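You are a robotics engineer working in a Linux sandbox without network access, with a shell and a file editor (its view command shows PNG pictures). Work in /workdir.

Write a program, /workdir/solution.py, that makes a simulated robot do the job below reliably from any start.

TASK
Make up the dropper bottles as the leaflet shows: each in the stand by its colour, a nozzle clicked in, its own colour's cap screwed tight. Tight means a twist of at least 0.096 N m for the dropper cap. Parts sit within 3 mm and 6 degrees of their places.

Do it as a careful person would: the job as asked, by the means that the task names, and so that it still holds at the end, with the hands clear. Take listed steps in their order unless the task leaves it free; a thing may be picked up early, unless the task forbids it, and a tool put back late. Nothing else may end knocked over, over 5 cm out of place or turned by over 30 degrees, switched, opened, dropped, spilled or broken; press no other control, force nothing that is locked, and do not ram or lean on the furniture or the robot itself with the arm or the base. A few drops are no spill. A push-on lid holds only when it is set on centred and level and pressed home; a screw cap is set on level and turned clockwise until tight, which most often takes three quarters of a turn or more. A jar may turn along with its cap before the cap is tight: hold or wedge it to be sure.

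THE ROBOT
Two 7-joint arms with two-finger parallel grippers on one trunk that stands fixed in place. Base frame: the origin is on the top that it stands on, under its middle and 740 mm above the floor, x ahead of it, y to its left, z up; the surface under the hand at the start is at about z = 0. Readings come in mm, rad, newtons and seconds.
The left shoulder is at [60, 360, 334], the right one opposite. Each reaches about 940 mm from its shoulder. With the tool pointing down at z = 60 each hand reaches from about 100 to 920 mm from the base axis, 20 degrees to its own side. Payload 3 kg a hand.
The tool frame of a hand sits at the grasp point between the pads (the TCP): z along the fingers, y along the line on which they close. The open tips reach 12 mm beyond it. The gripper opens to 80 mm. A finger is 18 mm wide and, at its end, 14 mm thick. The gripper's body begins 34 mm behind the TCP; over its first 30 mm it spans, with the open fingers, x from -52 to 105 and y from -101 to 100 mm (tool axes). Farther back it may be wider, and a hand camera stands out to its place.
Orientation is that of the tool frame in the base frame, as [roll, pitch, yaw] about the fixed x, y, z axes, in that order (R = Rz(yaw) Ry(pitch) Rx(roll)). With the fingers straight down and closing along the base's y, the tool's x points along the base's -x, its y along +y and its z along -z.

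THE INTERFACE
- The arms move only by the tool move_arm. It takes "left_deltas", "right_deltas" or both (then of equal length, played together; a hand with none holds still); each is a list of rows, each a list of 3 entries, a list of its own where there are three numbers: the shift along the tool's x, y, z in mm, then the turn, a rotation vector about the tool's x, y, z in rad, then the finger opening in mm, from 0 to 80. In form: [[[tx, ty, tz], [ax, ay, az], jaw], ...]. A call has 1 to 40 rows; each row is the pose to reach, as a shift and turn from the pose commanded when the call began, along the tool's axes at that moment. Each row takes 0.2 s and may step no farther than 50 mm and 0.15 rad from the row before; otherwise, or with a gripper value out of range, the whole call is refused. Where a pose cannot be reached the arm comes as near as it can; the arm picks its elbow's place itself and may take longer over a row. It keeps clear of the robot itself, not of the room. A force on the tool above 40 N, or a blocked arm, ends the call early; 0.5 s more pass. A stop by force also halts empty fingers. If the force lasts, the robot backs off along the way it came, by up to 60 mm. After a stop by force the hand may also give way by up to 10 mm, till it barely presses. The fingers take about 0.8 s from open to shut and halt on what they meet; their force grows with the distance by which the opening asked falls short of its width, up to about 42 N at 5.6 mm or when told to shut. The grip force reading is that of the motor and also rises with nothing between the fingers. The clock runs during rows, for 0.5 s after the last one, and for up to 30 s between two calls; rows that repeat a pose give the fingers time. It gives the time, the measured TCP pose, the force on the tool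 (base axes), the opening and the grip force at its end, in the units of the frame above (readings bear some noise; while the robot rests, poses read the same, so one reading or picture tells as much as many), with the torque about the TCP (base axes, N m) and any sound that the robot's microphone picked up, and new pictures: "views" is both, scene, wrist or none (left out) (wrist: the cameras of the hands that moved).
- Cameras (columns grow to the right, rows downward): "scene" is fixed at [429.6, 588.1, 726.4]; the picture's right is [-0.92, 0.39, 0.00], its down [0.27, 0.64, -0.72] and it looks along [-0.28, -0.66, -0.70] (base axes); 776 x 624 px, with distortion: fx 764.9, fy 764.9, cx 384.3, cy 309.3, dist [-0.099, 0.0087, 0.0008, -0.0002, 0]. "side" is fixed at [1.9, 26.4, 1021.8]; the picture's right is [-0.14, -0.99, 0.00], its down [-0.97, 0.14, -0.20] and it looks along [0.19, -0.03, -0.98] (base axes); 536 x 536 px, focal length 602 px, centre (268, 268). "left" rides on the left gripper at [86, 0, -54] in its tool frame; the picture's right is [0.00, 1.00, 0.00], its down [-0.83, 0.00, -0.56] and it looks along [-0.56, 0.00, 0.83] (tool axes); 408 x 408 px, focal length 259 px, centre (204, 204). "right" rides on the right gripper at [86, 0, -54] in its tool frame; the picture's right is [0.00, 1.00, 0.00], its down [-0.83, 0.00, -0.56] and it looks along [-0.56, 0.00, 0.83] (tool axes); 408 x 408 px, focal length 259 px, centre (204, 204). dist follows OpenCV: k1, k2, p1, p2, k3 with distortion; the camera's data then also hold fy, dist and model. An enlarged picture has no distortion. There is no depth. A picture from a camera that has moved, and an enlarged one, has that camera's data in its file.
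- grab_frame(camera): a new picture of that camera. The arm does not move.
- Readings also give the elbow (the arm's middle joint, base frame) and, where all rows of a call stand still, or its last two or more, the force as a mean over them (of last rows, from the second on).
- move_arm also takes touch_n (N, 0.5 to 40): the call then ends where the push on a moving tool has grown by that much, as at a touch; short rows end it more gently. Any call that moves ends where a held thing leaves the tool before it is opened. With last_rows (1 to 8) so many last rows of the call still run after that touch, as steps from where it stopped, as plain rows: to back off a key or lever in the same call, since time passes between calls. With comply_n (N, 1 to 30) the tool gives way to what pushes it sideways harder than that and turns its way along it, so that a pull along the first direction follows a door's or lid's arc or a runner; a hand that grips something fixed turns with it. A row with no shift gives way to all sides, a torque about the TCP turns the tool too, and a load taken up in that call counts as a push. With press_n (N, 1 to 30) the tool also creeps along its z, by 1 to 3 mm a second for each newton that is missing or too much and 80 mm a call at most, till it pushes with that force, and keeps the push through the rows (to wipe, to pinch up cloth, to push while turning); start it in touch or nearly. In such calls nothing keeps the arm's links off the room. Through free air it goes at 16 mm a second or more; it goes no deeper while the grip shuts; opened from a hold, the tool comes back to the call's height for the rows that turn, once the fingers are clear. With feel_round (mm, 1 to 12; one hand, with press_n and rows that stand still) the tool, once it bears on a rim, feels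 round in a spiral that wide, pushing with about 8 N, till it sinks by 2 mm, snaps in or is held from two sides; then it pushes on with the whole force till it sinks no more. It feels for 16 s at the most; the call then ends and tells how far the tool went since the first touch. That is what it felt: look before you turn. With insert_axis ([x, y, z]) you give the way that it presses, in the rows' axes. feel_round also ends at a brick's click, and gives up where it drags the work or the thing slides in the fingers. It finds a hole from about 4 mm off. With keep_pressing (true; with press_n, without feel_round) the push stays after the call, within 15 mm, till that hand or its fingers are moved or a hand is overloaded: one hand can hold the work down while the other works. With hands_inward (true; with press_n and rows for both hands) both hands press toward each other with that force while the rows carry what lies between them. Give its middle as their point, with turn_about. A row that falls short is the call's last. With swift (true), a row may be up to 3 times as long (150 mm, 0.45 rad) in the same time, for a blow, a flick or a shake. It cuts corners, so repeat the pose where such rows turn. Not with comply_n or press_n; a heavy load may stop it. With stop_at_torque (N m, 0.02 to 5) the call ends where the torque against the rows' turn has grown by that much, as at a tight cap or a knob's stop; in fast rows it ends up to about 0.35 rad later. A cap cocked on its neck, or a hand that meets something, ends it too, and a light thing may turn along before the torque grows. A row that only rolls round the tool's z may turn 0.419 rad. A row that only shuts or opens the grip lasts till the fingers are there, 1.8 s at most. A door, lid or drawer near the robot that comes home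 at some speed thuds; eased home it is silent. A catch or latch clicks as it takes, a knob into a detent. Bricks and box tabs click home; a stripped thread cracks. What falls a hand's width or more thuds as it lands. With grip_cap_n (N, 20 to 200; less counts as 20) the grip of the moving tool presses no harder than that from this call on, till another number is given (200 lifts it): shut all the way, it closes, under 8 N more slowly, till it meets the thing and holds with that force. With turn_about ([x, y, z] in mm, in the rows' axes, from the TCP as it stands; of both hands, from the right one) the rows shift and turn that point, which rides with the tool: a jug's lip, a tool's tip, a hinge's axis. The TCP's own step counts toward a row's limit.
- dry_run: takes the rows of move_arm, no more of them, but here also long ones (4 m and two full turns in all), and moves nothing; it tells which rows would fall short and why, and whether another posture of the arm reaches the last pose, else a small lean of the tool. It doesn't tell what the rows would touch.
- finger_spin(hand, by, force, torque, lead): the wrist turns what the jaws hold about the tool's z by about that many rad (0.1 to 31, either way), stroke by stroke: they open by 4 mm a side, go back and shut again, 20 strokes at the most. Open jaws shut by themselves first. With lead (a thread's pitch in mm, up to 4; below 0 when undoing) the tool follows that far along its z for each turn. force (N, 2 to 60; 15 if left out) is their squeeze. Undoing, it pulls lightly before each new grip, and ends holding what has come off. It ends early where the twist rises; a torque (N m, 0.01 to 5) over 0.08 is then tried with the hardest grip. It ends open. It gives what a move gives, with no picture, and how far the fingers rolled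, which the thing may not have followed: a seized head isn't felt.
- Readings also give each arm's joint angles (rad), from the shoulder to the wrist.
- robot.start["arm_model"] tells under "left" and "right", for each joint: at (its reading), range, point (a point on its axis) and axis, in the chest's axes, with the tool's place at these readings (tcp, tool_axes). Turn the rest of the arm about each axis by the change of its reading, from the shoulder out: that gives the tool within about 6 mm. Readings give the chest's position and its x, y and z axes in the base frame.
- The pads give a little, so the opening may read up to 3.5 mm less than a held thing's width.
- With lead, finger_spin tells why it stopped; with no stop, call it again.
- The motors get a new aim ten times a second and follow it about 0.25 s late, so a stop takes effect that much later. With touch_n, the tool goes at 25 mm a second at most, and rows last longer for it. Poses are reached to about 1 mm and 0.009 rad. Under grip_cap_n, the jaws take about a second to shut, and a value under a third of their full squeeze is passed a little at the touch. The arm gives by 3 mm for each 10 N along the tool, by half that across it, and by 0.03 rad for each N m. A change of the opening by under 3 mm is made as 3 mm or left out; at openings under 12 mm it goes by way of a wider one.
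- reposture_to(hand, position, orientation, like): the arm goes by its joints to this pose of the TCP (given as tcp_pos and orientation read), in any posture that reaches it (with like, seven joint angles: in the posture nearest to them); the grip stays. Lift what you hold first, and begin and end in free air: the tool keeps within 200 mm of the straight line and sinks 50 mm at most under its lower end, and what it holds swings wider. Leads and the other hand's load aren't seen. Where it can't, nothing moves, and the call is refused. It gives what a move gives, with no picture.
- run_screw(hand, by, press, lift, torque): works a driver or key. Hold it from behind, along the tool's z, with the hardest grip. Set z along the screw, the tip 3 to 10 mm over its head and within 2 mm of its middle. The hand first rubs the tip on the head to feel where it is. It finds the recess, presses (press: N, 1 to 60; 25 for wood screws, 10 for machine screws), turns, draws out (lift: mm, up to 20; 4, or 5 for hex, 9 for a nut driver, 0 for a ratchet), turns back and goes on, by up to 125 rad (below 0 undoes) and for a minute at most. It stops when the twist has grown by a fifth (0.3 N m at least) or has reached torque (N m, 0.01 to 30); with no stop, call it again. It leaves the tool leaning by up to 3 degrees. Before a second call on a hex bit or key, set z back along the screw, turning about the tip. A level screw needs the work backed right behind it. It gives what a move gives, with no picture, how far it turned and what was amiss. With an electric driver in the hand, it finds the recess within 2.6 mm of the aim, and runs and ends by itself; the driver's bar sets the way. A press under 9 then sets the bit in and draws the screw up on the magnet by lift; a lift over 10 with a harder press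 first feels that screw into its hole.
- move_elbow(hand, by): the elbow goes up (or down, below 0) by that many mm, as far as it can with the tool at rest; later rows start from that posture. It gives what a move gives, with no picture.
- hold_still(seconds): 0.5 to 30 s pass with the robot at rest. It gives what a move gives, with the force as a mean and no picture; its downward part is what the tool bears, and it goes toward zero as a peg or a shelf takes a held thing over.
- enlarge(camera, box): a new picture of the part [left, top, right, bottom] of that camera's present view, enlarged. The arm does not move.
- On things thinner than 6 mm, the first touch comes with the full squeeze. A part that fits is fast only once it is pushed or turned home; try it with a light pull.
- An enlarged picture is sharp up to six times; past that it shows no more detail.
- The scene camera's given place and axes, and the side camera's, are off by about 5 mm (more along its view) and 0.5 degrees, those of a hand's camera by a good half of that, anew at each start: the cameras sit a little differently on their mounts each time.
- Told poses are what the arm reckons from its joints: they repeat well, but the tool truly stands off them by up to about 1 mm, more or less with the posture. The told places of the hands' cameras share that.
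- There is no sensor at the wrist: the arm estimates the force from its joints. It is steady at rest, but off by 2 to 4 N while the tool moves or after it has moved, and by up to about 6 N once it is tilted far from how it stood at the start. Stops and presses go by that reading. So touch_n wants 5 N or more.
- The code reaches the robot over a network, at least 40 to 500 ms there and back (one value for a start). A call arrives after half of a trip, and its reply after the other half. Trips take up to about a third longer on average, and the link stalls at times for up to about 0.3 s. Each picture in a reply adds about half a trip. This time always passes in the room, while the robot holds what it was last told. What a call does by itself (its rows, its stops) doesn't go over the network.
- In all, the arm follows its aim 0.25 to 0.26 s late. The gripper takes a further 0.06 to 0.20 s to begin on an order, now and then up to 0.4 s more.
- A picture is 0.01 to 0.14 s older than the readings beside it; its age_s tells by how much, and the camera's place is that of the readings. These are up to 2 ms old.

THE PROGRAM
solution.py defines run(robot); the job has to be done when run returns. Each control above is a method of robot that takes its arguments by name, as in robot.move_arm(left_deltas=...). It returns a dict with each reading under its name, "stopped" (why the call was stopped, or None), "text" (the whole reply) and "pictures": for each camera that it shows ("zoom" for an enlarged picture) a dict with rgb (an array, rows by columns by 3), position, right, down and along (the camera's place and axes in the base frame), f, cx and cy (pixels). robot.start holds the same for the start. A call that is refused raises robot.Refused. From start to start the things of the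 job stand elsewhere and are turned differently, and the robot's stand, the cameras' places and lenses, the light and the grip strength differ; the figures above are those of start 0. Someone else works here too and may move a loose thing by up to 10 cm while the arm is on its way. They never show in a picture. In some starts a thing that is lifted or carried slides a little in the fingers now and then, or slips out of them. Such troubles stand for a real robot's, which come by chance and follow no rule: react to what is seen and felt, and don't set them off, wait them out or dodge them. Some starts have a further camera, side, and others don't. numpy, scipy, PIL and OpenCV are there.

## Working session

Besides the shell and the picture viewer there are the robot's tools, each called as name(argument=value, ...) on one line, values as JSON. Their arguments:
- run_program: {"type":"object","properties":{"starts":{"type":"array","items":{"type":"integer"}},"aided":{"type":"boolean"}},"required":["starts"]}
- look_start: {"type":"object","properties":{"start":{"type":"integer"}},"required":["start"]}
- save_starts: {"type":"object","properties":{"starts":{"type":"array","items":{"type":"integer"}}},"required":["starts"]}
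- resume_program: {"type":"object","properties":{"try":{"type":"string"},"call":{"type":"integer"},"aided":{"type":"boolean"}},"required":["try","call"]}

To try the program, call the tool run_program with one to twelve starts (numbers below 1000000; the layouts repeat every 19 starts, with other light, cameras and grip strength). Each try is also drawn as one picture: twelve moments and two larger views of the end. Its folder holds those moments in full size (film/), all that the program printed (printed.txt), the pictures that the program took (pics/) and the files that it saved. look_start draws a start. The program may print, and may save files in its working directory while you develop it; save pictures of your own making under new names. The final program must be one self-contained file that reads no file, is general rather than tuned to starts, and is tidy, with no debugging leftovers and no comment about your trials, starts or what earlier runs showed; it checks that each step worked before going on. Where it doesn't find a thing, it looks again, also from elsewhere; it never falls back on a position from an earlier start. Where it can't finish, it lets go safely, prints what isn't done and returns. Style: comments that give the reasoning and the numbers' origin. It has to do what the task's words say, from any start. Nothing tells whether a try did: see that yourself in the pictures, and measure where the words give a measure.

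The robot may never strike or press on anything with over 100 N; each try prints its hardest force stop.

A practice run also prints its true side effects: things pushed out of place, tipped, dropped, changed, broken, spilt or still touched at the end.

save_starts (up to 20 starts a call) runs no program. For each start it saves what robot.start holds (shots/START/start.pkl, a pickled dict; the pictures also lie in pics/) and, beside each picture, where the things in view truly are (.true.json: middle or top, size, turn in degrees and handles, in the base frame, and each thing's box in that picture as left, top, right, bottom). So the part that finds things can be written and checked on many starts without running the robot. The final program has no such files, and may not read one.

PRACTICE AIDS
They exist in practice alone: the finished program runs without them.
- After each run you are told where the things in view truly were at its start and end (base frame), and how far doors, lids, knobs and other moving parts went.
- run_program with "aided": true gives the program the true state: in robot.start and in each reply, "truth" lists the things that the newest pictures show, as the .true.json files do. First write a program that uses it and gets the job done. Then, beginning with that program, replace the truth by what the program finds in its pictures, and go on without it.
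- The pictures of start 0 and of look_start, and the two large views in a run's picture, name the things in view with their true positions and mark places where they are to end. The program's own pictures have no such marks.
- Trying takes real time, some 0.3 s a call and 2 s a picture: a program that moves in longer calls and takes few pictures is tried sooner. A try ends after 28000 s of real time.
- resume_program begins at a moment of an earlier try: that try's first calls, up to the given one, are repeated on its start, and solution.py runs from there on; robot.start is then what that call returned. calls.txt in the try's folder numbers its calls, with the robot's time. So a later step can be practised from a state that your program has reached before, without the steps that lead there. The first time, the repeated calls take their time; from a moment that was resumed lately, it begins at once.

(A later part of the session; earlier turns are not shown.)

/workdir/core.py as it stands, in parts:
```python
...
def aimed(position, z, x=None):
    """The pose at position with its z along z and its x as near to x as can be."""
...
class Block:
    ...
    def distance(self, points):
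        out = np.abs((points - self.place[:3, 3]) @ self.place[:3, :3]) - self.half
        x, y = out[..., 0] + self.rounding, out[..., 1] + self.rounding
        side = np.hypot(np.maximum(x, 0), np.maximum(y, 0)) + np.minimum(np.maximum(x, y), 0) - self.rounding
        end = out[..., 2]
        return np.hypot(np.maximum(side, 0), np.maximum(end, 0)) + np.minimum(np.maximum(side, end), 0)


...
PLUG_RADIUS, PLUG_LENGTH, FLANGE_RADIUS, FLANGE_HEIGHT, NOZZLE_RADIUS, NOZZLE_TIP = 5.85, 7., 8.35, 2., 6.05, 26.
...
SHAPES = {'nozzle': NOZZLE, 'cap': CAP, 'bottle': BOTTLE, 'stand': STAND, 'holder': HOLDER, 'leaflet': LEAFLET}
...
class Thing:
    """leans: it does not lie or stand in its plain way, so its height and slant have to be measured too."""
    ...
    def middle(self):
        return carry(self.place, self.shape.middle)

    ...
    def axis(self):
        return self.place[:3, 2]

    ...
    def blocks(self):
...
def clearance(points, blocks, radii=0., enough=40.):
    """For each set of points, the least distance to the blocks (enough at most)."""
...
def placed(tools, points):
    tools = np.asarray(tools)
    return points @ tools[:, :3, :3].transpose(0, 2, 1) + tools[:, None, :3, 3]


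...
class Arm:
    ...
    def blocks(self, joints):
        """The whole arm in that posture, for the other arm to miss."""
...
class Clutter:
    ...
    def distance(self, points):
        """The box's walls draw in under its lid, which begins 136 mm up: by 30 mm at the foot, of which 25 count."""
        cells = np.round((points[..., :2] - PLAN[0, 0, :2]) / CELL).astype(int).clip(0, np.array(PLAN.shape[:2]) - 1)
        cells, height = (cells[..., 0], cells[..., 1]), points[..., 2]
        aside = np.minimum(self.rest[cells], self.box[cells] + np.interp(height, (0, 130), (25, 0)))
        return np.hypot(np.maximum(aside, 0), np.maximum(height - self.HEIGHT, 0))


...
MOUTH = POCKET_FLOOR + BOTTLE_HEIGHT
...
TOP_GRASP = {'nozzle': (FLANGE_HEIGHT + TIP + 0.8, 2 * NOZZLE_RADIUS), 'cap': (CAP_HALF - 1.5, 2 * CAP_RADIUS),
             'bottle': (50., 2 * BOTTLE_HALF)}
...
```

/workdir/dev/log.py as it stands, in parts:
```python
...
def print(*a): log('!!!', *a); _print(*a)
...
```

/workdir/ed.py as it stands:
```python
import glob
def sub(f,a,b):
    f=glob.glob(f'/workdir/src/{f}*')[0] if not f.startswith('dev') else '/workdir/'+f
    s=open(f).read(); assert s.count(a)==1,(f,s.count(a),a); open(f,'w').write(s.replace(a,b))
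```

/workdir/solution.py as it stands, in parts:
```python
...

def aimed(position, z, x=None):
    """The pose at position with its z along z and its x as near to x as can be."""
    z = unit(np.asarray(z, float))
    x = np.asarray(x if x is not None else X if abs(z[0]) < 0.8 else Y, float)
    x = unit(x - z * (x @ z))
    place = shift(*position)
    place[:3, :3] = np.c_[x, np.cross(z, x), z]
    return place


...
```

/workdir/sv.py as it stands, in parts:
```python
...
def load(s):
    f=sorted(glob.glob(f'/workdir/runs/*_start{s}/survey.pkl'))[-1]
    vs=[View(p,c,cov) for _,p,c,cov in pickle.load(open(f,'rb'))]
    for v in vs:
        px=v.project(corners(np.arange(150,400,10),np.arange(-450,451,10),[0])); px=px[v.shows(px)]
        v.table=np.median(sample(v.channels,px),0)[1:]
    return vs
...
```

View /workdir/v/touch3.png

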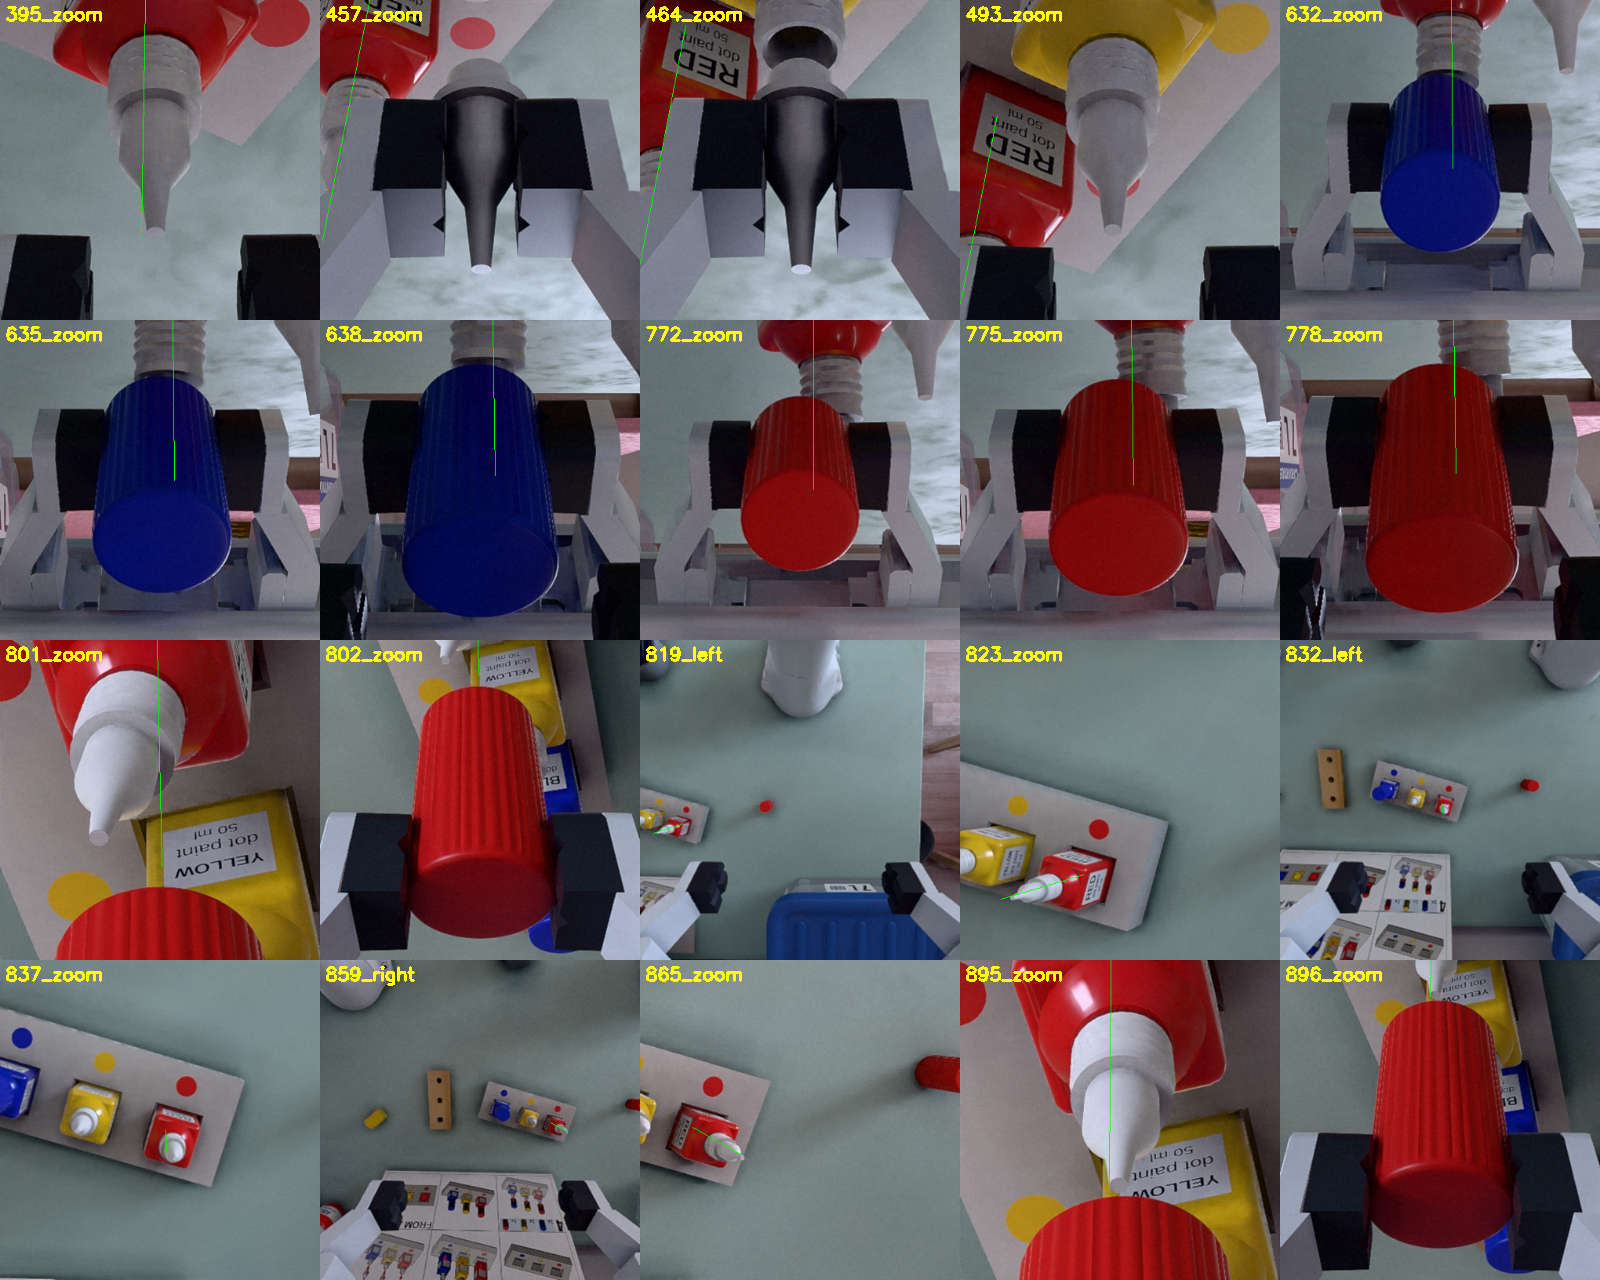

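```bash
cd /workdir && python - <<'EOF'
import cv2, numpy as np, json, os, glob
fs=['05_320s','06_487s','07_672s','08_830s','11_1331s']
tiles=[]
for f in fs:
    im=cv2.imread(f'runs/068_start105/film/{f}.png'); print(im.shape)
    h,w=im.shape[:2]
    c=im[int(h*.40):int(h*.78), int(w*.35):int(w*.58)]
    c=cv2.resize(c,None,fx=360/c.shape[1],fy=360/c.shape[1],interpolation=cv2.INTER_CUBIC)
    cv2.putText(c,f,(5,20),0,0.6,(0,255,255),2); tiles.append(c)
cv2.imwrite('v/touch4.png',np.hstack(tiles))
def tool(f):
    c=json.load(open(f)); r,d,a=(np.array(c[k]) for k in ('right','down','along'))
    s,k=0.5624,0.8269
    x=-k*d-s*a; z=-s*d+k*a
    return np.array(c['position'])-86*x+54*z, z, x
for n in (632,635,638,654,750,753,756,772,775,778):
    p,z,x=tool(f'runs/068_start105/pics/{n}_zoom.json'); print(n,p.round(0),z.round(2),x.round(2))
EOF
grep -n -A48 "^def meeting" solution.py; sed -n 575,735p runs/068_start105/calls.txt | grep -E "repos|enlarge" | tr '\n' ';'
```

```text
(400, 640, 3)
(400, 640, 3)
(400, 640, 3)
(400, 640, 3)
(400, 640, 3)
632 [390.  -8. 190.] [-0.    0.7  -0.71] [ 0.   -0.71 -0.7 ]
635 [391.  25. 156.] [-0.01  0.71 -0.7 ] [ 0.   -0.7  -0.71]
638 [390.  46. 136.] [-0.    0.7  -0.71] [-0.   -0.71 -0.7 ]
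654 [349. -36. 170.] [-0.  0. -1.] [0.72 0.69 0.  ]
750 [ 256. -282.  106.] [ 0.  0. -1.] [ 0.95 -0.32 -0.  ]
753 [ 254. -282.   62.] [ 0.  0. -1.] [ 0.95 -0.32 -0.  ]
756 [ 254. -283.   33.] [-0.01  0.   -1.  ] [ 0.95 -0.32 -0.01]
772 [390.  -7. 188.] [ 0.    0.71 -0.71] [ 0.   -0.71 -0.71]
775 [390.  25. 155.] [-0.01  0.71 -0.7 ] [-0.   -0.7  -0.71]
778 [391.  45. 135.] [-0.01  0.72 -0.69] [-0.   -0.69 -0.72]
1425:def meeting(giver, taker, near, blocks):
1426-    """Where to hand the giver's load over: both postures and the taker's hold.
1427-
1428-    The hands lean toward each other by the same angle. Low is best, since a part that slips then does not roll far.
1429-    """
1430-    part, hold = giver.load
1431-    behind = -hold[:3, 2]
1432-    rise = np.pi / 2 - angle_between(behind, Z) / 2
1433-    end_on = behind[2] < -0.9
1434-    side = np.arctan2(*hold[1::-1, 0] if end_on else behind[1::-1])     # this side of the part is turned up
1435-    # Crossed fingers straighten a nozzle both ways; thicker parts leave room only for parallel ones.
1436-    crossings = (np.pi / 2, -np.pi / 2) if part.kind == 'nozzle' or end_on else (0,)
1437-    places = np.array([aimed(spot, heading(taker.side * np.pi / 2 + skew, rise), Z) @ turn(-Z * side)
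1438-                       for spot in corners((270, 330, 390), np.arange(-280, 281, 70), (110, 160, 230, 320))
1439-                       for skew in (-0.5, 0, 0.5)])
1440-    tools = places @ hold
1441-    giving, costs = postures(giver, np.stack([tools @ shift(z=-60), tools], 1), giver.opening + 10,
1442-                             blocks + [taker.base])
1443-    costs += places[:, 2, 3] / 25 + sum(np.linalg.norm(places[:, :2, 3] - spot[:2], axis=1) for spot in near) / 150
1444-    best = np.argsort(costs)[:80]
1445-    options = []
1446-    for grasp in (top_hold(part.kind, side + crossing) for crossing in crossings):
1447-        tools = places[best] @ grasp
1448-        taking, more = postures(taker, np.stack([tools, tools @ shift(z=-STANDOFF)], 1), TOP_GRASP[part.kind][1] + 12,
1449-                                blocks + [giver.base])
1450-        more += tools[:, 0, 0] < -0.5       # a camera that faces the robot has no pale leaflet behind the part
1451-        options += zip(costs[best] + more, giving[best], taking, itertools.repeat(grasp))
1452-    cost, *found = min(options, key=first)
1453-    if not np.isfinite(cost):
1454-        raise Trouble(f'there is no room to hand the {part} over')
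1455-    return found
1456-
1457-
1458-def ways_to_put(arm, part, hold, opening, blocks):
1459-    """Free places for a part as it now rests, roomy and near ones first: its pose there, and the posture over it."""
1460-    spots = corners(np.arange(220, 461, 40), np.arange(-360, 361, 40), [10])
1461-    low, high = (clearance(spots[:, None] + (0, 0, z), blocks, enough=150.) for z in (0, 60))
1462-    costs = np.maximum(70 - low, 0) / 8 + (150 - high) / 20 + np.linalg.norm(spots - part.middle, axis=1) / 150
1463-    costs += (190 - clearance(spots[:, None], BASES, enough=190.)) / 10     # nearer, the robot's guard may halt the arm
1464-    level = shift(-part.middle[0], -part.middle[1], -part.lowest) @ part.place
1465-    level = shift(z=max(SKIM - placed([level @ hold], finger_points(opening))[..., 2].min(), 0)) @ level
1466-    for spot in spots[low > 45][np.argsort(costs[low > 45])][:20]:
1467-        places = [shift(*spot[:2]) @ turn(Z * angle) @ level for angle in np.arange(8) * np.pi / 4]
1468-        paths = [np.roll(approach_path(place @ hold), -2, 0) for place in places]      # ends over the place
1469-        joints, strain = postures(arm, paths, opening, blocks)
1470-        yield from ((places[k], joints[k]) for k in np.argsort(strain) if strain[k] < 4)
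1471-
1472-
1473-def leg(arm, start, end, upright):
576 669.7 s reposture_to;579 671.6 s enlarge;582 675.4 s enlarge;585 678.4 s enlarge;596 694.2 s reposture_to;597 695.6 s reposture_to;598 698.9 s reposture_to;599 700.0 s reposture_to;601 701.1 s enlarge;602 701.4 s enlarge;616 716.4 s enlarge;628 735.2 s enlarge;643 759.5 s enlarge;656 784.4 s enlarge;676 816.4 s enlarge;679 820.0 s enlarge;680 825.7 s reposture_to;681 828.1 s reposture_to;682 829.7 s reposture_to;683 830.9 s reposture_to;689 837.7 s enlarge;692 841.5 s enlarge;695 844.5 s enlarge;704 856.1 s reposture_to;705 858.1 s reposture_to;708 864.2 s reposture_to;711 866.2 s enlarge;714 869.9 s enlarge;717 872.8 s enlarge;734 894.3 s reposture_to;735 895.7 s reposture_to;
```

View /workdir/v/touch4.png

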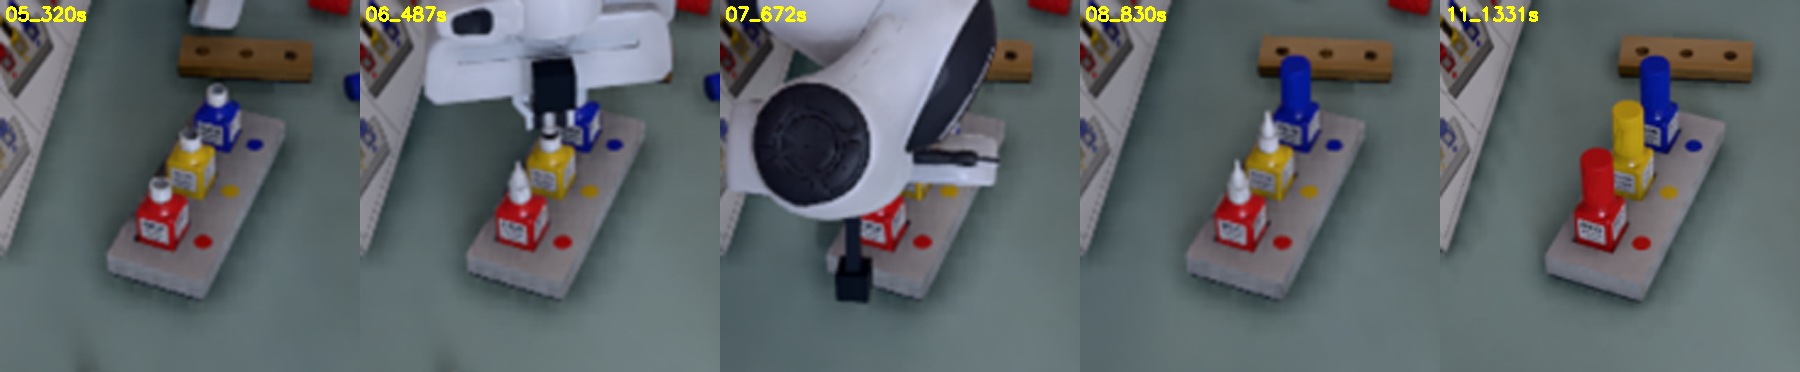

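```bash
cd /workdir && grep -n -E "^(TOP_GRASP|CAP|NOZZLE|MOUTH|FLANGE|NECK|SEAT|BOTTLE|STANDOFF|TIP|PALM|MARGIN|SKIM)[A-Z_, ]* = " solution.py; grep -n -A14 "^def top_hold" solution.py; grep -n -A50 "^def postures" solution.py; sed -n 1473,1535p solution.py
```

```text
140:NOZZLE_RISE = -0.27             # of its axis when it lies on flange and tip
142:CAP_RADIUS, CAP_HALF = 13., 21.5
144:BOTTLE_HALF, PAINT_HALF, BOTTLE_HEIGHT, NECK_RADIUS = 17., 16.25, 77.9, 8.55
163:NOZZLE = Shape([lathe((PLUG_RADIUS - 1, -PLUG_LENGTH), (PLUG_RADIUS, 1.2 - PLUG_LENGTH), (PLUG_RADIUS, 0)),
167:CAP = Shape([lathe((CAP_RADIUS - 0.5, -CAP_HALF), (CAP_RADIUS, 0.5 - CAP_HALF), (CAP_RADIUS, CAP_HALF - 1.6),
169:NECK = Shape([lathe((8.8, 64.9), (8.8, 76))], [ring(6.9, BOTTLE_HEIGHT), ring(8, BOTTLE_HEIGHT)])     # thread and rim
170:BOTTLE = Shape([lathe((0.2, 0, PAINT_HALF - 3.3), (3.1, 3.3, PAINT_HALF), (3.1, 54.2, PAINT_HALF),
560:TIP = 12.                 # the fingertips reach this far beyond the TCP
562:PALM = -34.               # where the gripper's body begins
1131:MOUTH = POCKET_FLOOR + BOTTLE_HEIGHT
1132:SEAT_HEIGHT = {'bottle': POCKET_FLOOR, 'nozzle': MOUTH, 'cap': MOUTH - 12.8 + CAP_HALF}
1219:STANDOFF = 90.      # a straight approach along the fingers begins this far back
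1220:SKIM = 1.           # the fingertips stay this far over what a part lies on
1226:TOP_GRASP = {'nozzle': (FLANGE_HEIGHT + TIP + 0.8, 2 * NOZZLE_RADIUS), 'cap': (CAP_HALF - 1.5, 2 * CAP_RADIUS),
1536:CAP_CLEAR = 36.     # an opening that leaves 5 mm on each side of a cap
1249:def top_hold(kind, roll=0., pitch=0.):
1250-    return shift(z=TOP_GRASP[kind][0]) @ turn(Z * roll) @ turn(Y * (np.pi + pitch))
1251-
1252-
1253-def rolls(kind):
1254-    return np.linspace(0, 2 * np.pi, 4 if kind == 'bottle' else 24, endpoint=False)
1255-
1256-
1257-def pinch(part, height, skew, lean, aside=0., over=0.):
1258-    """A hold over that point of a part's axis, with the fingers across the axis but for the skew, and leaning.
1259-
1260-    The TCP stays 4 mm short of the axis, and farther if the fingertips would come too near what the part lies on.
1261-    """
1262-    tool = shift(*carry(part.place, (0, 0, height))) @ turn(Z * (part.azimuth + skew))
1263-    tool = tool @ shift(aside, 0, over) @ turn(Y * (np.pi + lean))
1359:def postures(arm, paths, openings, blocks):
1360-    """For short paths of tool poses (path, pose): the joints at the last pose and a cost, infinite if it can't be done.
1361-
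1362-    The fingers need 1.5 mm, since they go where things were measured closely; hand and arm need 4 mm.
1363-    """
1364-    paths = np.asarray(paths)
1365-    openings = np.broadcast_to(openings, len(paths))
1366-    joints, costs, strain = np.zeros((len(paths), 7)), np.zeros(len(paths)), np.zeros(len(paths))
1367-    for tools in paths.swapaxes(0, 1):
1368-        alive = np.isfinite(costs)
1369-        if alive.any():
1370-            fingers, hand = hand_room(tools[alive], openings[alive], blocks)
1371-            tight = 6 * (1 - np.minimum(fingers, 6) / 6) + 4 * (1 - np.minimum(hand, 16) / 16)
1372-            costs[alive] = np.where((fingers > 1.5) & (hand > 4), np.maximum(costs[alive], tight), np.inf)
1373-    for step, tools in enumerate(paths.swapaxes(0, 1)):
1374-        alive = np.isfinite(costs)
1375-        if alive.any():
1376-            joints[alive], reached = arm.chain.solve(tools[alive], joints[alive] if step else None)
1377-            spare = np.minimum(joints - arm.chain.low, arm.chain.high - joints).min(1)[alive]
1378-            strain[alive] = np.maximum(strain[alive], 5 * (1 - spare / 0.35))
1379-            costs[alive] += np.where(reached & (spare > 0.08) & (arm_room(arm, joints[alive], blocks) > 4), 0, np.inf)
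1380-    return joints, costs + strain
1381-
1382-
1383-def approach_path(tool):
1384-    return [tool, shift(z=LIFT) @ tool, tool @ shift(z=-20), tool @ shift(z=-50), tool @ shift(z=-STANDOFF)]
1385-
1386-
1387-def can_rake(part, grasp, blocks):
1388-    """Whether the fingers have a free way as they close, tried in steps of their own thickness."""
1389-    openings = np.arange(grasp.width + 6, grasp.opening, 2 * 14)
1390-    return hand_room([grasp.on(part)] * len(openings), openings, blocks)[0].min() > 1.5
1391-
1392-
1393-def ways_to_take(arm, part, options, blocks):
1394-    """Those of the grasps that the arm has room for, each with its posture at the standoff."""
1395-    if not options:
1396-        return []
1397-    joints, costs = postures(arm, [approach_path(grasp.on(part)) for grasp in options],
1398-                             [grasp.opening for grasp in options], blocks)
1399-    return [Way(cost + grasp.cost + 0.2 * np.abs(posture - arm.home).max(), arm, grasp, posture)
1400-            for grasp, posture, cost in zip(options, joints, costs)
1401-            if np.isfinite(cost) and (not grasp.rake or can_rake(part, grasp, blocks))]
1402-
1403-
1404-def way_to_seat(arm, kind, hold, seat, blocks):
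1405-    """The best turn of a part about its seat's axis: the cost, the turn and the posture in which it hovers."""
1406-    turns = np.array([turn(Z * roll) for roll in rolls(kind)])
1407-    paths = [[tool, tool @ shift(z=-60), shift(z=ENTRY[kind]) @ tool, shift(z=HOVER[kind]) @ tool]
1408-             for tool in seat @ turns @ hold]
1409-    joints, costs = postures(arm, paths, TOP_GRASP[kind][1] + 14, blocks)
def leg(arm, start, end, upright):
    """Postures and tool poses on the way by the joints, in steps that fit a row. upright: an axis to keep vertical."""
    count = int((np.abs(end - start) / ([0.055] * 4 + [0.13] * 3)).sum()) + 2
    joints = np.linspace(start, end, count)
    tools = arm.chain.forward(joints)[0]
    if upright is not None:
        for tool in tools:
            tool[:3, :3] = turn(np.cross(tool[:3, :3] @ upright, Z))[:3, :3] @ tool[:3, :3]
    return joints, tools


def route(arm, goal, blocks):
    """The lowest way to a posture that keeps 25 mm of room, or near its ends as much as those have.

    Gives its legs, and whether the load is to be kept upright on them.
    """
    ends = np.array([arm.joints, goal])
    tools = arm.chain.forward(ends)[0]
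    load, upright = np.zeros((1, 3)), None
    if arm.load:
        part, hold = arm.load
        load = carry(inverse(hold), np.vstack(part.shape.pieces)[::5])
        if part.kind == 'bottle' and min((tool @ inverse(hold))[2, 2] for tool in tools) > 0.95:
            upright = inverse(hold)[:3, 2]      # an open bottle is carried level
    options = []
    bends = [*itertools.product((0, 0.25, 0.5), (False, True)), (None, False)]
    for back, (arch, cut), height in itertools.product((0, STANDOFF), bends, (0, 130, 180, 250, 340)):
        # At either end the hand may first go back along its fingers, and up to that height.
        outer = tools @ shift(z=-back)
        outer[:, 2, 3] = np.maximum(outer[:, 2, 3], height)
        raised, reached = arm.chain.solve(outer, ends)
        used = reached & (outer[:, 2, 3] > tools[:, 2, 3] + 10)
        if height and not used.any():
            continue
        # Between them the way swings wide, unless it is cut short. It may arch, with the shoulder leaning back,
        # or lead by the home posture.
        middle = np.where(used[:, None], raised, ends).mean(0)
        if cut:
            chord = arm.chain.forward(middle[None])[0]
            chord[0, :2, 3] = outer[:, :2, 3].mean(0)
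            middle = arm.chain.solve(chord, middle)[0][0]
        vias = [arm.home] if arch is None else [middle - arch * np.eye(7)[1]] if arch or cut else []
        stops = [ends[0], *raised[:1][used[:1]], *vias, *raised[1:][used[1:]], goal]
        legs = [leg(arm, start, end, upright) for start, end in zip(stops, stops[1:])]
        joints, poses = (np.concatenate(column) for column in zip(*legs))
        points = placed(poses, np.vstack([finger_points(arm.opening)[0], HAND_POINTS, load]))
        room = np.min([clearance(points, blocks + BASES), points[..., 2].min(1), arm_room(arm, joints, blocks)], 0)
        gone = np.r_[0, np.cumsum(np.linalg.norm(np.diff(points, axis=0), axis=2).max(1))]
        slack = (room - np.minimum(25, np.minimum(room[0] + gone / 8, room[-1] + (gone[-1] - gone) / 8) - 3)).min()
        if slack >= 0:
            return legs, upright is not None
        if room.min() > min(room[0], room[-1], 8) - 1:
            options.append((slack, legs))
    if not options:
        raise Changed(f'there is no free way for the {arm.name} arm')
    return max(options, key=first)[1], upright is not None


# ---------------------------------------------------------------- the job

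GRIP = 20.          # N: the least that can be asked; it holds every part, and does not squash the thin cap
FIRM_GRIP = 32.     # N: lets the pads give a cap well over the twist at which they stop
THREAD_PITCH = 3.
```

```bash
cd /workdir && grep -n -A95 "^class Thing" solution.py; grep -n -A22 "^def clearance" solution.py; grep -n -A24 "    def blocks(self, \*\|    def things\|    def seat(" solution.py | head -90
```

```text
186:class Thing:
187-    """leans: it does not lie or stand in its plain way, so its height and slant have to be measured too."""
188-
189-    def __init__(self, kind, place, colour=None, leans=False):
190-        self.kind, self.place, self.colour, self.leans, self.shape = kind, place, colour, leans, SHAPES[kind]
191-
192-    def __str__(self):
193-        return f'{self.colour} {self.kind}' if self.colour else self.kind
194-
195-    def at(self, place):
196-        return Thing(self.kind, place, self.colour)
197-
198-    def set_upright(self):
199-        return self.at(shift(*self.middle[:2]))
200-
201-    def laid_flat(self):
202-        return self.at(resting(self.kind, self.middle, 0, self.azimuth, NOZZLE_RISE if self.kind == 'nozzle' else 0))
203-
204-    @property
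205-    def middle(self):
206-        return carry(self.place, self.shape.middle)
207-
208-    @property
209-    def axis(self):
210-        return self.place[:3, 2]
211-
212-    @property
213-    def azimuth(self):
214-        return np.arctan2(self.axis[1], self.axis[0])
215-
216-    @property
217-    def points(self):
218-        return carry(self.place, np.vstack(self.shape.pieces))
219-
220-    @property
221-    def lowest(self):
222-        wall = (BOTTLE_HALF - PAINT_HALF) * np.hypot(*self.axis[:2]) * (self.kind == 'bottle')
223-        return self.points[:, 2].min() - wall
224-
225-    def blocks(self):
226-        place = self.place
227-        if self.kind == 'nozzle':
228-            return [post(place, NOZZLE_RADIUS, -PLUG_LENGTH, 14), post(place, FLANGE_RADIUS, 0, FLANGE_HEIGHT),
229-                    post(place, 3, 14, NOZZLE_TIP)]
230-        if self.kind == 'cap':
231-            return [post(place, CAP_RADIUS, -CAP_HALF, CAP_HALF)]
232-        if self.kind == 'bottle':
233-            return [Block(place @ shift(z=29), (BOTTLE_HALF, BOTTLE_HALF, 29), 4), post(place, 9, 58, BOTTLE_HEIGHT)]
234-        if self.kind == 'leaflet':      # the sheet, a little steeper to be safe, and its foot behind it
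235-            return [Block(place @ turn(Y * (LEAFLET_LEAN - 0.03)) @ shift(55, 0, 150), (60, LEAFLET_HALF + 2, 155)),
236-                    Block(place @ shift(95), (100, LEAFLET_HALF + 2, 3))]
237-        half, height = (STAND_HALF, STAND_HEIGHT) if self.kind == 'stand' else (HOLDER_HALF, HOLDER_HEIGHT)
238-        return [Block(place @ shift(z=height / 2), (*half, height / 2))]
239-
240-
241-def blocks_of(things):
242-    return [block for thing in things for block in thing.blocks()]
243-
244-
245-# ---------------------------------------------------------------- pictures and outline fitting
246-
247-class View:
248-    """A picture with the pose of its camera (x right, y down, z along the view)."""
249-
250-    def __init__(self, picture, camera, covers=(), table=(0, 0)):
251-        """covers: convex pieces in front of all else. table: the table's green and warm in this camera."""
252-        self.rgb, self.focal, self.camera, self.table = picture['rgb'], picture['f'], camera, table
253-        self.centre = np.array([picture['cx'], picture['cy']]) - 0.5    # pixel k spans k to k + 1
254-        self.size = np.array(self.rgb.shape[1::-1])
255-        self.eye = camera[:3, 3]
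256-        # Differences of logarithms keep a surface's colour the same in light and shade.
257-        red, green, blue = cv2.split(np.log(cv2.GaussianBlur(self.rgb.astype(np.float32), (0, 0), 0.8) + 8))
258-        # Light, green and warm. White differs from the table by only 0.1 in green, so that is raised above shadows.
259-        self.channels = cv2.merge([(red + green + blue) / 3, 5 * (green - (red + blue) / 2), red - blue])
260-        self.covers = [self.hull(cover)[1] for cover in covers]
261-        self.maps = {}
262-
263-    def depth(self, points):
264-        return (points - self.eye) @ self.camera[:3, 2]
265-
266-    def project(self, points):
267-        local = (points - self.eye) @ self.camera[:3, :3]
268-        return self.centre + self.focal * local[..., :2] / np.maximum(local[..., 2:], 1)
269-
270-    def scale(self, point):
271-        """Pixels a mm at that point."""
272-        return self.focal / max(self.depth(point), 1)
273-
274-    def ray(self, pixels):
275-        flat = (np.asarray(pixels, float) - self.centre) / self.focal
276-        return np.concatenate([flat, np.ones_like(flat[..., :1])], -1) @ self.camera[:3, :3].T
277-
278-    def on_level(self, pixels, height):
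279-        ray = self.ray(pixels)
280-        return self.eye + ray * (height - self.eye[2]) / np.minimum(ray[..., 2:], -1e-3)
281-
662:def clearance(points, blocks, radii=0., enough=40.):
663-    """For each set of points, the least distance to the blocks (enough at most)."""
664-    room = np.full(len(points), enough)
665-    middles = (points.min(1) + points.max(1)) / 2
666-    extents = np.linalg.norm(points.max(1) - middles, axis=1) + np.max(radii)
667-    for block in blocks:
668-        near = block.distance(middles) < extents + room
669-        if near.any():
670-            room[near] = np.minimum(room[near], (block.distance(points[near]) - radii).min(1))
671-    return room
672-
673-
674-def placed(tools, points):
675-    tools = np.asarray(tools)
676-    return points @ tools[:, :3, :3].transpose(0, 2, 1) + tools[:, None, :3, 3]
677-
678-
679-def finger_blocks(tool, opening):
680-    """Each finger as its end, and its thicker root."""
681-    return [Block(tool @ shift(0, side * (opening / 2 + half), z), (FINGER_HALF, half, length))
682-            for side in (-1, 1) for half, z, length in ((7.5, 3, 9), (13, -20, 14))]
683-
684-
527:    def seat(errors):
528-        return shift(*MOUNT[:3, 3] + errors[:3]) @ turn(errors[3:6]) @ shift(*-MOUNT[:3, 3]) @ MOUNT
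529-
530-    def openings(errors):
531-        for view, (_, opening) in zip(views, shots):
532-            view.camera = seat(errors)
533-            view.eye = view.camera[:3, 3]
534-        return [opening + errors[6 + (opening > 40)] for _, opening in shots]
535-
536-    # Fine: shift, turn and the error of the two openings, each held by how far it is likely to be off.
537-    errors = np.r_[seats[contrast.argmax()], np.zeros(5)]
538-    likely = np.array([4, 3, 4, 0.004, 0.004, 0.004, 0.15, 0.15])
539-    for reach in (14, 7, 4):
540-        edges = []
541-        for n, (view, grey, opening) in enumerate(zip(views, greys, openings(errors))):
542-            for k, _, pixels, normal in lines_in(view, opening, 4):
543-                offsets, _ = find_edges(grey, pixels, np.tile(normal, (len(pixels), 1)), reach)
544-                edges.append((n, k, pixels @ normal + offsets, normal))
545-
546-        def misses(errors):
547-            lines = [finger_lines(opening) for opening in openings(errors)]
548-            return np.concatenate([(views[n].project(lines[n][k][0]) @ normal - found) * 1000 / views[n].focal
549-                                   for n, k, found, normal in edges] + [errors / likely])    # in tenths of a mm
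550-
551-        result = least_squares(misses, errors, loss='soft_l1', x_scale=likely, max_nfev=20)
--
1151:    def seat(self, kind, colour):
1152-        return self.stand.place @ shift((self.dots.index(colour) - 1) * PITCH, POCKET_Y, SEAT_HEIGHT[kind])
1153-
1154:    def things(self, *but):
1155-        """All things on the table, but for these and for those in the pockets of these colours."""
1156-        fitted = [Thing(kind, self.seat(kind, colour), colour) for colour in COLOURS if colour not in but
1157-                  for kind in STEPS[:self.stage[colour]]]
1158-        return [thing for thing in self.fixtures + fitted + self.parts if thing not in but]
1159-
1160:    def blocks(self, *but):
1161-        """All that a hand must miss, with the wall.
1162-
1163-        The leaflet stands 205 mm or more from the table's far edge, and the wall 25 mm behind that; 5 mm are spare.
1164-        Until the leaflet is found, the wall counts from as near as it can be.
1165-        """
1166-        seen = [self.clutter] + blocks_of([self.leaflet] + self.things(*but)) if self.leaflet else []
1167-        wall = self.leaflet.place[0, 3] + 225 if self.leaflet else 620
1168-        return MAST + FEET + self.bumps + seen + [Block(shift(wall + 500), (500, 2000, 2000))]
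1169-
1170-    def filled(self, kind):
1171-        """The table as it will be when all parts of that kind are in place, without the loose parts."""
1172-        table = copy.copy(self)
1173-        table.parts, table.stage = [], {colour: max(done, STEPS.index(kind) + 1) for colour, done in self.stage.items()}
1174-        return table
1175-
1176-    def takers(self, part):
1177-        """The colours that still need this part."""
1178-        return [colour for colour in COLOURS if part.colour in (colour, None) and part.kind in self.due(colour)]
1179-
1180-    def due(self, colour):
1181-        """The steps that this colour has not had yet."""
1182-        return STEPS[self.stage[colour]:]
1183-
1184-    def wanted(self):
```

```bash
cd /workdir && cat > /tmp/meet.py <<'EOF'
import json, glob, os, numpy as np
from core import *
def tool(f):
    c=json.load(open(f)); r,d,a=(np.array(c[k]) for k in ('right','down','along'))
    s,k=0.5624,0.8269
    x=-k*d-s*a; z=-s*d+k*a
    return np.array(c['position'])-86*x+54*z, z, x
# start 105, last look of the red cap's hand-over, 16 mm short of the grasp
p,z,x=tool('runs/068_start105/pics/778_zoom.json')
mid=p+z*(16+TOP_GRASP['cap'][0])
cap=Thing('cap',aimed(mid,-z,Z)); print('cap middle',mid.round(1),'axis',cap.axis.round(2),'NOZZLE_TIP',NOZZLE_TIP,'MOUTH',MOUTH)
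line=np.array([[385,86,h] for h in np.arange(MOUTH,MOUTH+NOZZLE_TIP+.1,1)])
print('deepest of the nozzle axis in the cap outline', cap.blocks()[0].distance(line).min().round(1))
# all hand-overs of the 19 tries: the third look of three with the same slanted z, above the table
for run in sorted(glob.glob('runs/06[678]_start*')):
    fs=sorted(glob.glob(run+'/pics/*_zoom.json'), key=lambda f:int(os.path.basename(f).split('_')[0]))
    T=[tool(f) for f in fs]
    seats=[p[:2] for p,z,x in T if z[2]<-0.999 and 108.5<p[2]<111]
    out=[]
    for a,b,c in zip(T,T[1:],T[2:]):
        if abs(np.linalg.norm(a[0]-b[0])-45)<5 and abs(np.linalg.norm(b[0]-c[0])-29)<5 and c[0][2]>100 and c[1][2]>-0.97 and seats:
            m=c[0]+c[1]*36
            d=min(np.hypot(np.linalg.norm(m[:2]-s), max(m[2]-111,0)) for s in seats)
            out.append(int(d))
    print(run[5:], sorted(out))
EOF
PYTHONPATH=.:$PYTHONPATH python /tmp/meet.py; ls dev src; sed -n 1,60p t_mock.py
```

```text
cap middle [390.6  70.7 110. ] axis [ 0.01 -0.72  0.69] NOZZLE_TIP 26.0 MOUTH 81.80000000000001
deepest of the nozzle axis in the cap outline -5.3
066_start89 [20, 76, 76, 202, 209]
066_start90 [99, 99, 100, 102, 104]
066_start91 [153, 219, 219, 221, 222, 222]
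066_start92 [142, 143, 143, 143, 143, 143]
066_start93 [117, 117, 118, 118, 119, 120]
066_start95 [123, 125, 125, 155, 315, 316]
067_start100 [72, 95, 95, 96, 97, 139]
067_start101 [74, 74, 75, 76, 76, 122]
067_start96 [11, 12, 13, 16, 58, 218]
067_start97 [27, 194, 199, 262, 263, 267]
067_start98 [66, 66, 67, 68, 70, 164]
067_start99 [47, 47, 323, 323, 325, 327]
068_start102 [36, 37, 75, 76, 283]
068_start103 [100, 100, 100, 101, 102]
068_start104 [57, 58, 58, 59, 59, 60, 60]
068_start105 [15, 16, 30, 30, 59]
068_start106 [73, 74, 75, 75, 76, 76]
068_start107 [101, 152, 152, 153]
068_start113 [60, 86, 86, 88, 88, 89]
dev:
cap1.py
cap2.py
cock.py
collect.py
dead.py
e1.py
e2.py
guard.py
guard2.py
hand.py
hide.py
late.py
log.py
mast.py
nip.py
phys.py
pinch.py
probe.py
rake.py
res.py
rig.py
rig2.py
stick.py
tilt.py

src:
p0_head.py
p1_geom.py
p2_shapes.py
p3_vision.py
p4_arm.py
p5_find.py
p6_plan.py
p7_job.py
from sv import *
import sys,core,traceback
class Fake:
    class Refused(Exception): pass
    def __init__(s,n):
        R=pickle.load(open(sorted(glob.glob(f'/workdir/runs/*_start{n}/readings.pkl'))[-1],'rb')); s.start=dict(R,pictures=None)
def setq(a,q):
    T=a.chain.forward(q[None])[0][0]; R=a.readings; n=a.name
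    R[n+'_joint angles']=q.tolist(); R[n+'_tcp_pos']=T[:3,3].tolist(); R[n+'_orientation']=Rotation.from_matrix(T[:3,:3]).as_euler('xyz').tolist()
LOG=[]
def follow(a,poses,**k):
    for p in poses[::3]+[poses[-1]] if isinstance(poses,list) else list(poses[::3])+[poses[-1]]:
        q,ok=a.chain.solve([p],a.joints)
        if not ok[0]: LOG.append('SHORT')
        setq(a,q[0])
Arm.follow=follow; Arm.repose=lambda a,q:(LOG.append(">"),setq(a,q[-1])); Arm.rest=lambda a:None; Arm.settle=lambda a,g,**k:a.move(g)
def grip(a,o,f=200): a.jaw=o; a.readings[a.name+'_grip_width']=o
Arm.grip=grip; Arm.look=lambda *a:None
Job.close=lambda s,a,p,w:a.grip(w or 15); Job.measure_fixtures=lambda *a:None
def mr(s,p,v,r=8):
    if r>8 and abs(p.axis[2])<.9: p.place=p.laid_flat().place
Job.measure_resting=mr
Job.measure_held=lambda s,h,v:h.held.place; Job.measure_seat=lambda s,a,k,c:s.table.seat(k,c); Job.look_at_seat=lambda s,a,k,c,seat,*r:seat
Job.check_hold=lambda s,a,p:p
Job.lower=lambda s,a,g:(a.move(g),0)[1]; Job.press=lambda s,a:True
def screw(s,a,c,seat): LOG.append(f'roll{sum(free_roll(a,s.table.blocks(c)+s.idle(a))):.1f}'); return seat
Job.screw=screw
_take=Job.take
def take(s,p,w): LOG.append(f'\n   {p}{p.middle[:2].round()} {w.arm.name[0]}:{w.grasp.use}/{w.grasp.width:.0f}/{w.cost:.1f}'); _take(s,p,w)
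Job.take=take
_pd=Job.put_down
def pd(s,a,*r): _pd(s,a,*r); LOG.append(f'PUT{s.table.parts[-1].middle[:2].round()}')
Job.put_down=pd
_m=core.meeting
def m(g,t,n,b):
    r=_m(g,t,n,b); LOG.append(f'meet{g.chain.forward(r[0][None])[0][0][:3,3].round()}'); return r
core.meeting=m
def sim(n,T):
    J=Job(Fake(n)); J.table=T; LOG.clear(); t0=time.time()
    for a in J.arms: setq(a,a.home)
    J.survey=lambda:None
    try: J.work(); J.clear(); res='ok'
    except Trouble as e: res=f'TROUBLE {e}'
    return res,time.time()-t0
if __name__=='__main__':
    for n in map(int,sys.argv[2:]):
        res,t=sim(n,pickle.load(open(f'v/world{n}.pkl','rb')))
        text=' '.join(LOG).replace('> ','>')
        print('==',n,res,round(t),text if sys.argv[1]=='v' else ''.join('\n'+l for l in text.split('\n') if 'PUT' in l or 'SHORT' in l or (res!='ok' and text.endswith(l))))
```

```bash
cd /workdir && cp solution.py solution_066.py && python - <<'EOF'
from ed import sub
sub('p6', """                             blocks + [taker.base])
    costs += places[:, 2, 3] / 25""", """                             blocks + [taker.base])
    # The load sticks out of the fingers, and at this height it could tip a bottle. The 15 mm allow for a slide.
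    costs[clearance(placed(places, part.shape.middle[None]), blocks, part.shape.radius) < 15] = np.inf
    costs += places[:, 2, 3] / 25""")
EOF
python build.py && diff solution_066.py solution.py; grep -n -B2 -A14 "^class Shape" solution.py; PYTHONPATH=.:$PYTHONPATH python -c "
from core import *
for k in ('cap','nozzle','bottle'): print(k,SHAPES[k].middle,SHAPES[k].radius)"; ls v/world*.pkl | tr '\n' ' '; nproc; cat dev/res.py | head -40; cat build.py
```

```text
2213 lines
1442a1443,1444
>     # The load sticks out of the fingers, and at this height it could tip a bottle. The 15 mm allow for a slide.
>     costs[clearance(placed(places, part.shape.middle[None]), blocks, part.shape.radius) < 15] = np.inf
151-
152-
153:class Shape:
154-    """A solid as convex pieces. Marks are convex too, but lie on it in plain view."""
155-
156-    def __init__(self, pieces, marks=()):
157-        self.pieces, self.marks = list(pieces), list(marks)
158-        points = np.vstack(self.pieces + self.marks)
159-        self.middle = (points.min(0) + points.max(0)) / 2
160-        self.radius = np.linalg.norm(points - self.middle, axis=1).max()
161-
162-
163-NOZZLE = Shape([lathe((PLUG_RADIUS - 1, -PLUG_LENGTH), (PLUG_RADIUS, 1.2 - PLUG_LENGTH), (PLUG_RADIUS, 0)),
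164-                lathe((FLANGE_RADIUS, 0), (FLANGE_RADIUS, FLANGE_HEIGHT)),
165-                lathe((NOZZLE_RADIUS, FLANGE_HEIGHT), (NOZZLE_RADIUS, 11), (2.45, 17)),
166-                lathe((2.45, 17), (1.35, NOZZLE_TIP))])
167-CAP = Shape([lathe((CAP_RADIUS - 0.5, -CAP_HALF), (CAP_RADIUS, 0.5 - CAP_HALF), (CAP_RADIUS, CAP_HALF - 1.6),
cap [ 0.0000000e+00 -8.8817842e-16  0.0000000e+00] 24.869660230891775
nozzle [ 0.0000000e+00 -8.8817842e-16  9.5000000e+00] 17.19803767875859
bottle [ 0.    0.   38.95] 43.00540136628367
v/world0.pkl v/world1.pkl v/world10.pkl v/world11.pkl v/world12.pkl v/world13.pkl v/world14.pkl v/world15.pkl v/world16.pkl v/world17.pkl v/world19.pkl v/world2.pkl v/world22.pkl v/world23.pkl v/world24.pkl v/world26.pkl v/world27.pkl v/world29.pkl v/world3.pkl v/world30.pkl v/world33.pkl v/world34.pkl v/world35.pkl v/world37.pkl v/world4.pkl v/world5.pkl v/world6.pkl v/world7.pkl v/world8.pkl v/world9.pkl 2
def setup(robot, start, mounts=None):
    R = pickle.load(open(f'/workdir/shots/{start}/start.pkl', 'rb')); R['whole'] = R['pictures']; R.update(robot.start)
    L, Rt = Arm(robot, 'left', R), Arm(robot, 'right', R)
    return L, Rt
import sys,glob
parts=[open(f).read().rstrip('\n') for f in sorted(glob.glob('/workdir/src/p*.py'))]
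text='\n\n\n'.join(parts)+'\n'
open('/workdir/core.py','w').write(text)
for name in sys.argv[1:]: text+='\n\n'+open(f'/workdir/dev/{name}.py').read()
open('/workdir/solution.py','w').write(text)
print(len(text.split('\n')),'lines')
```

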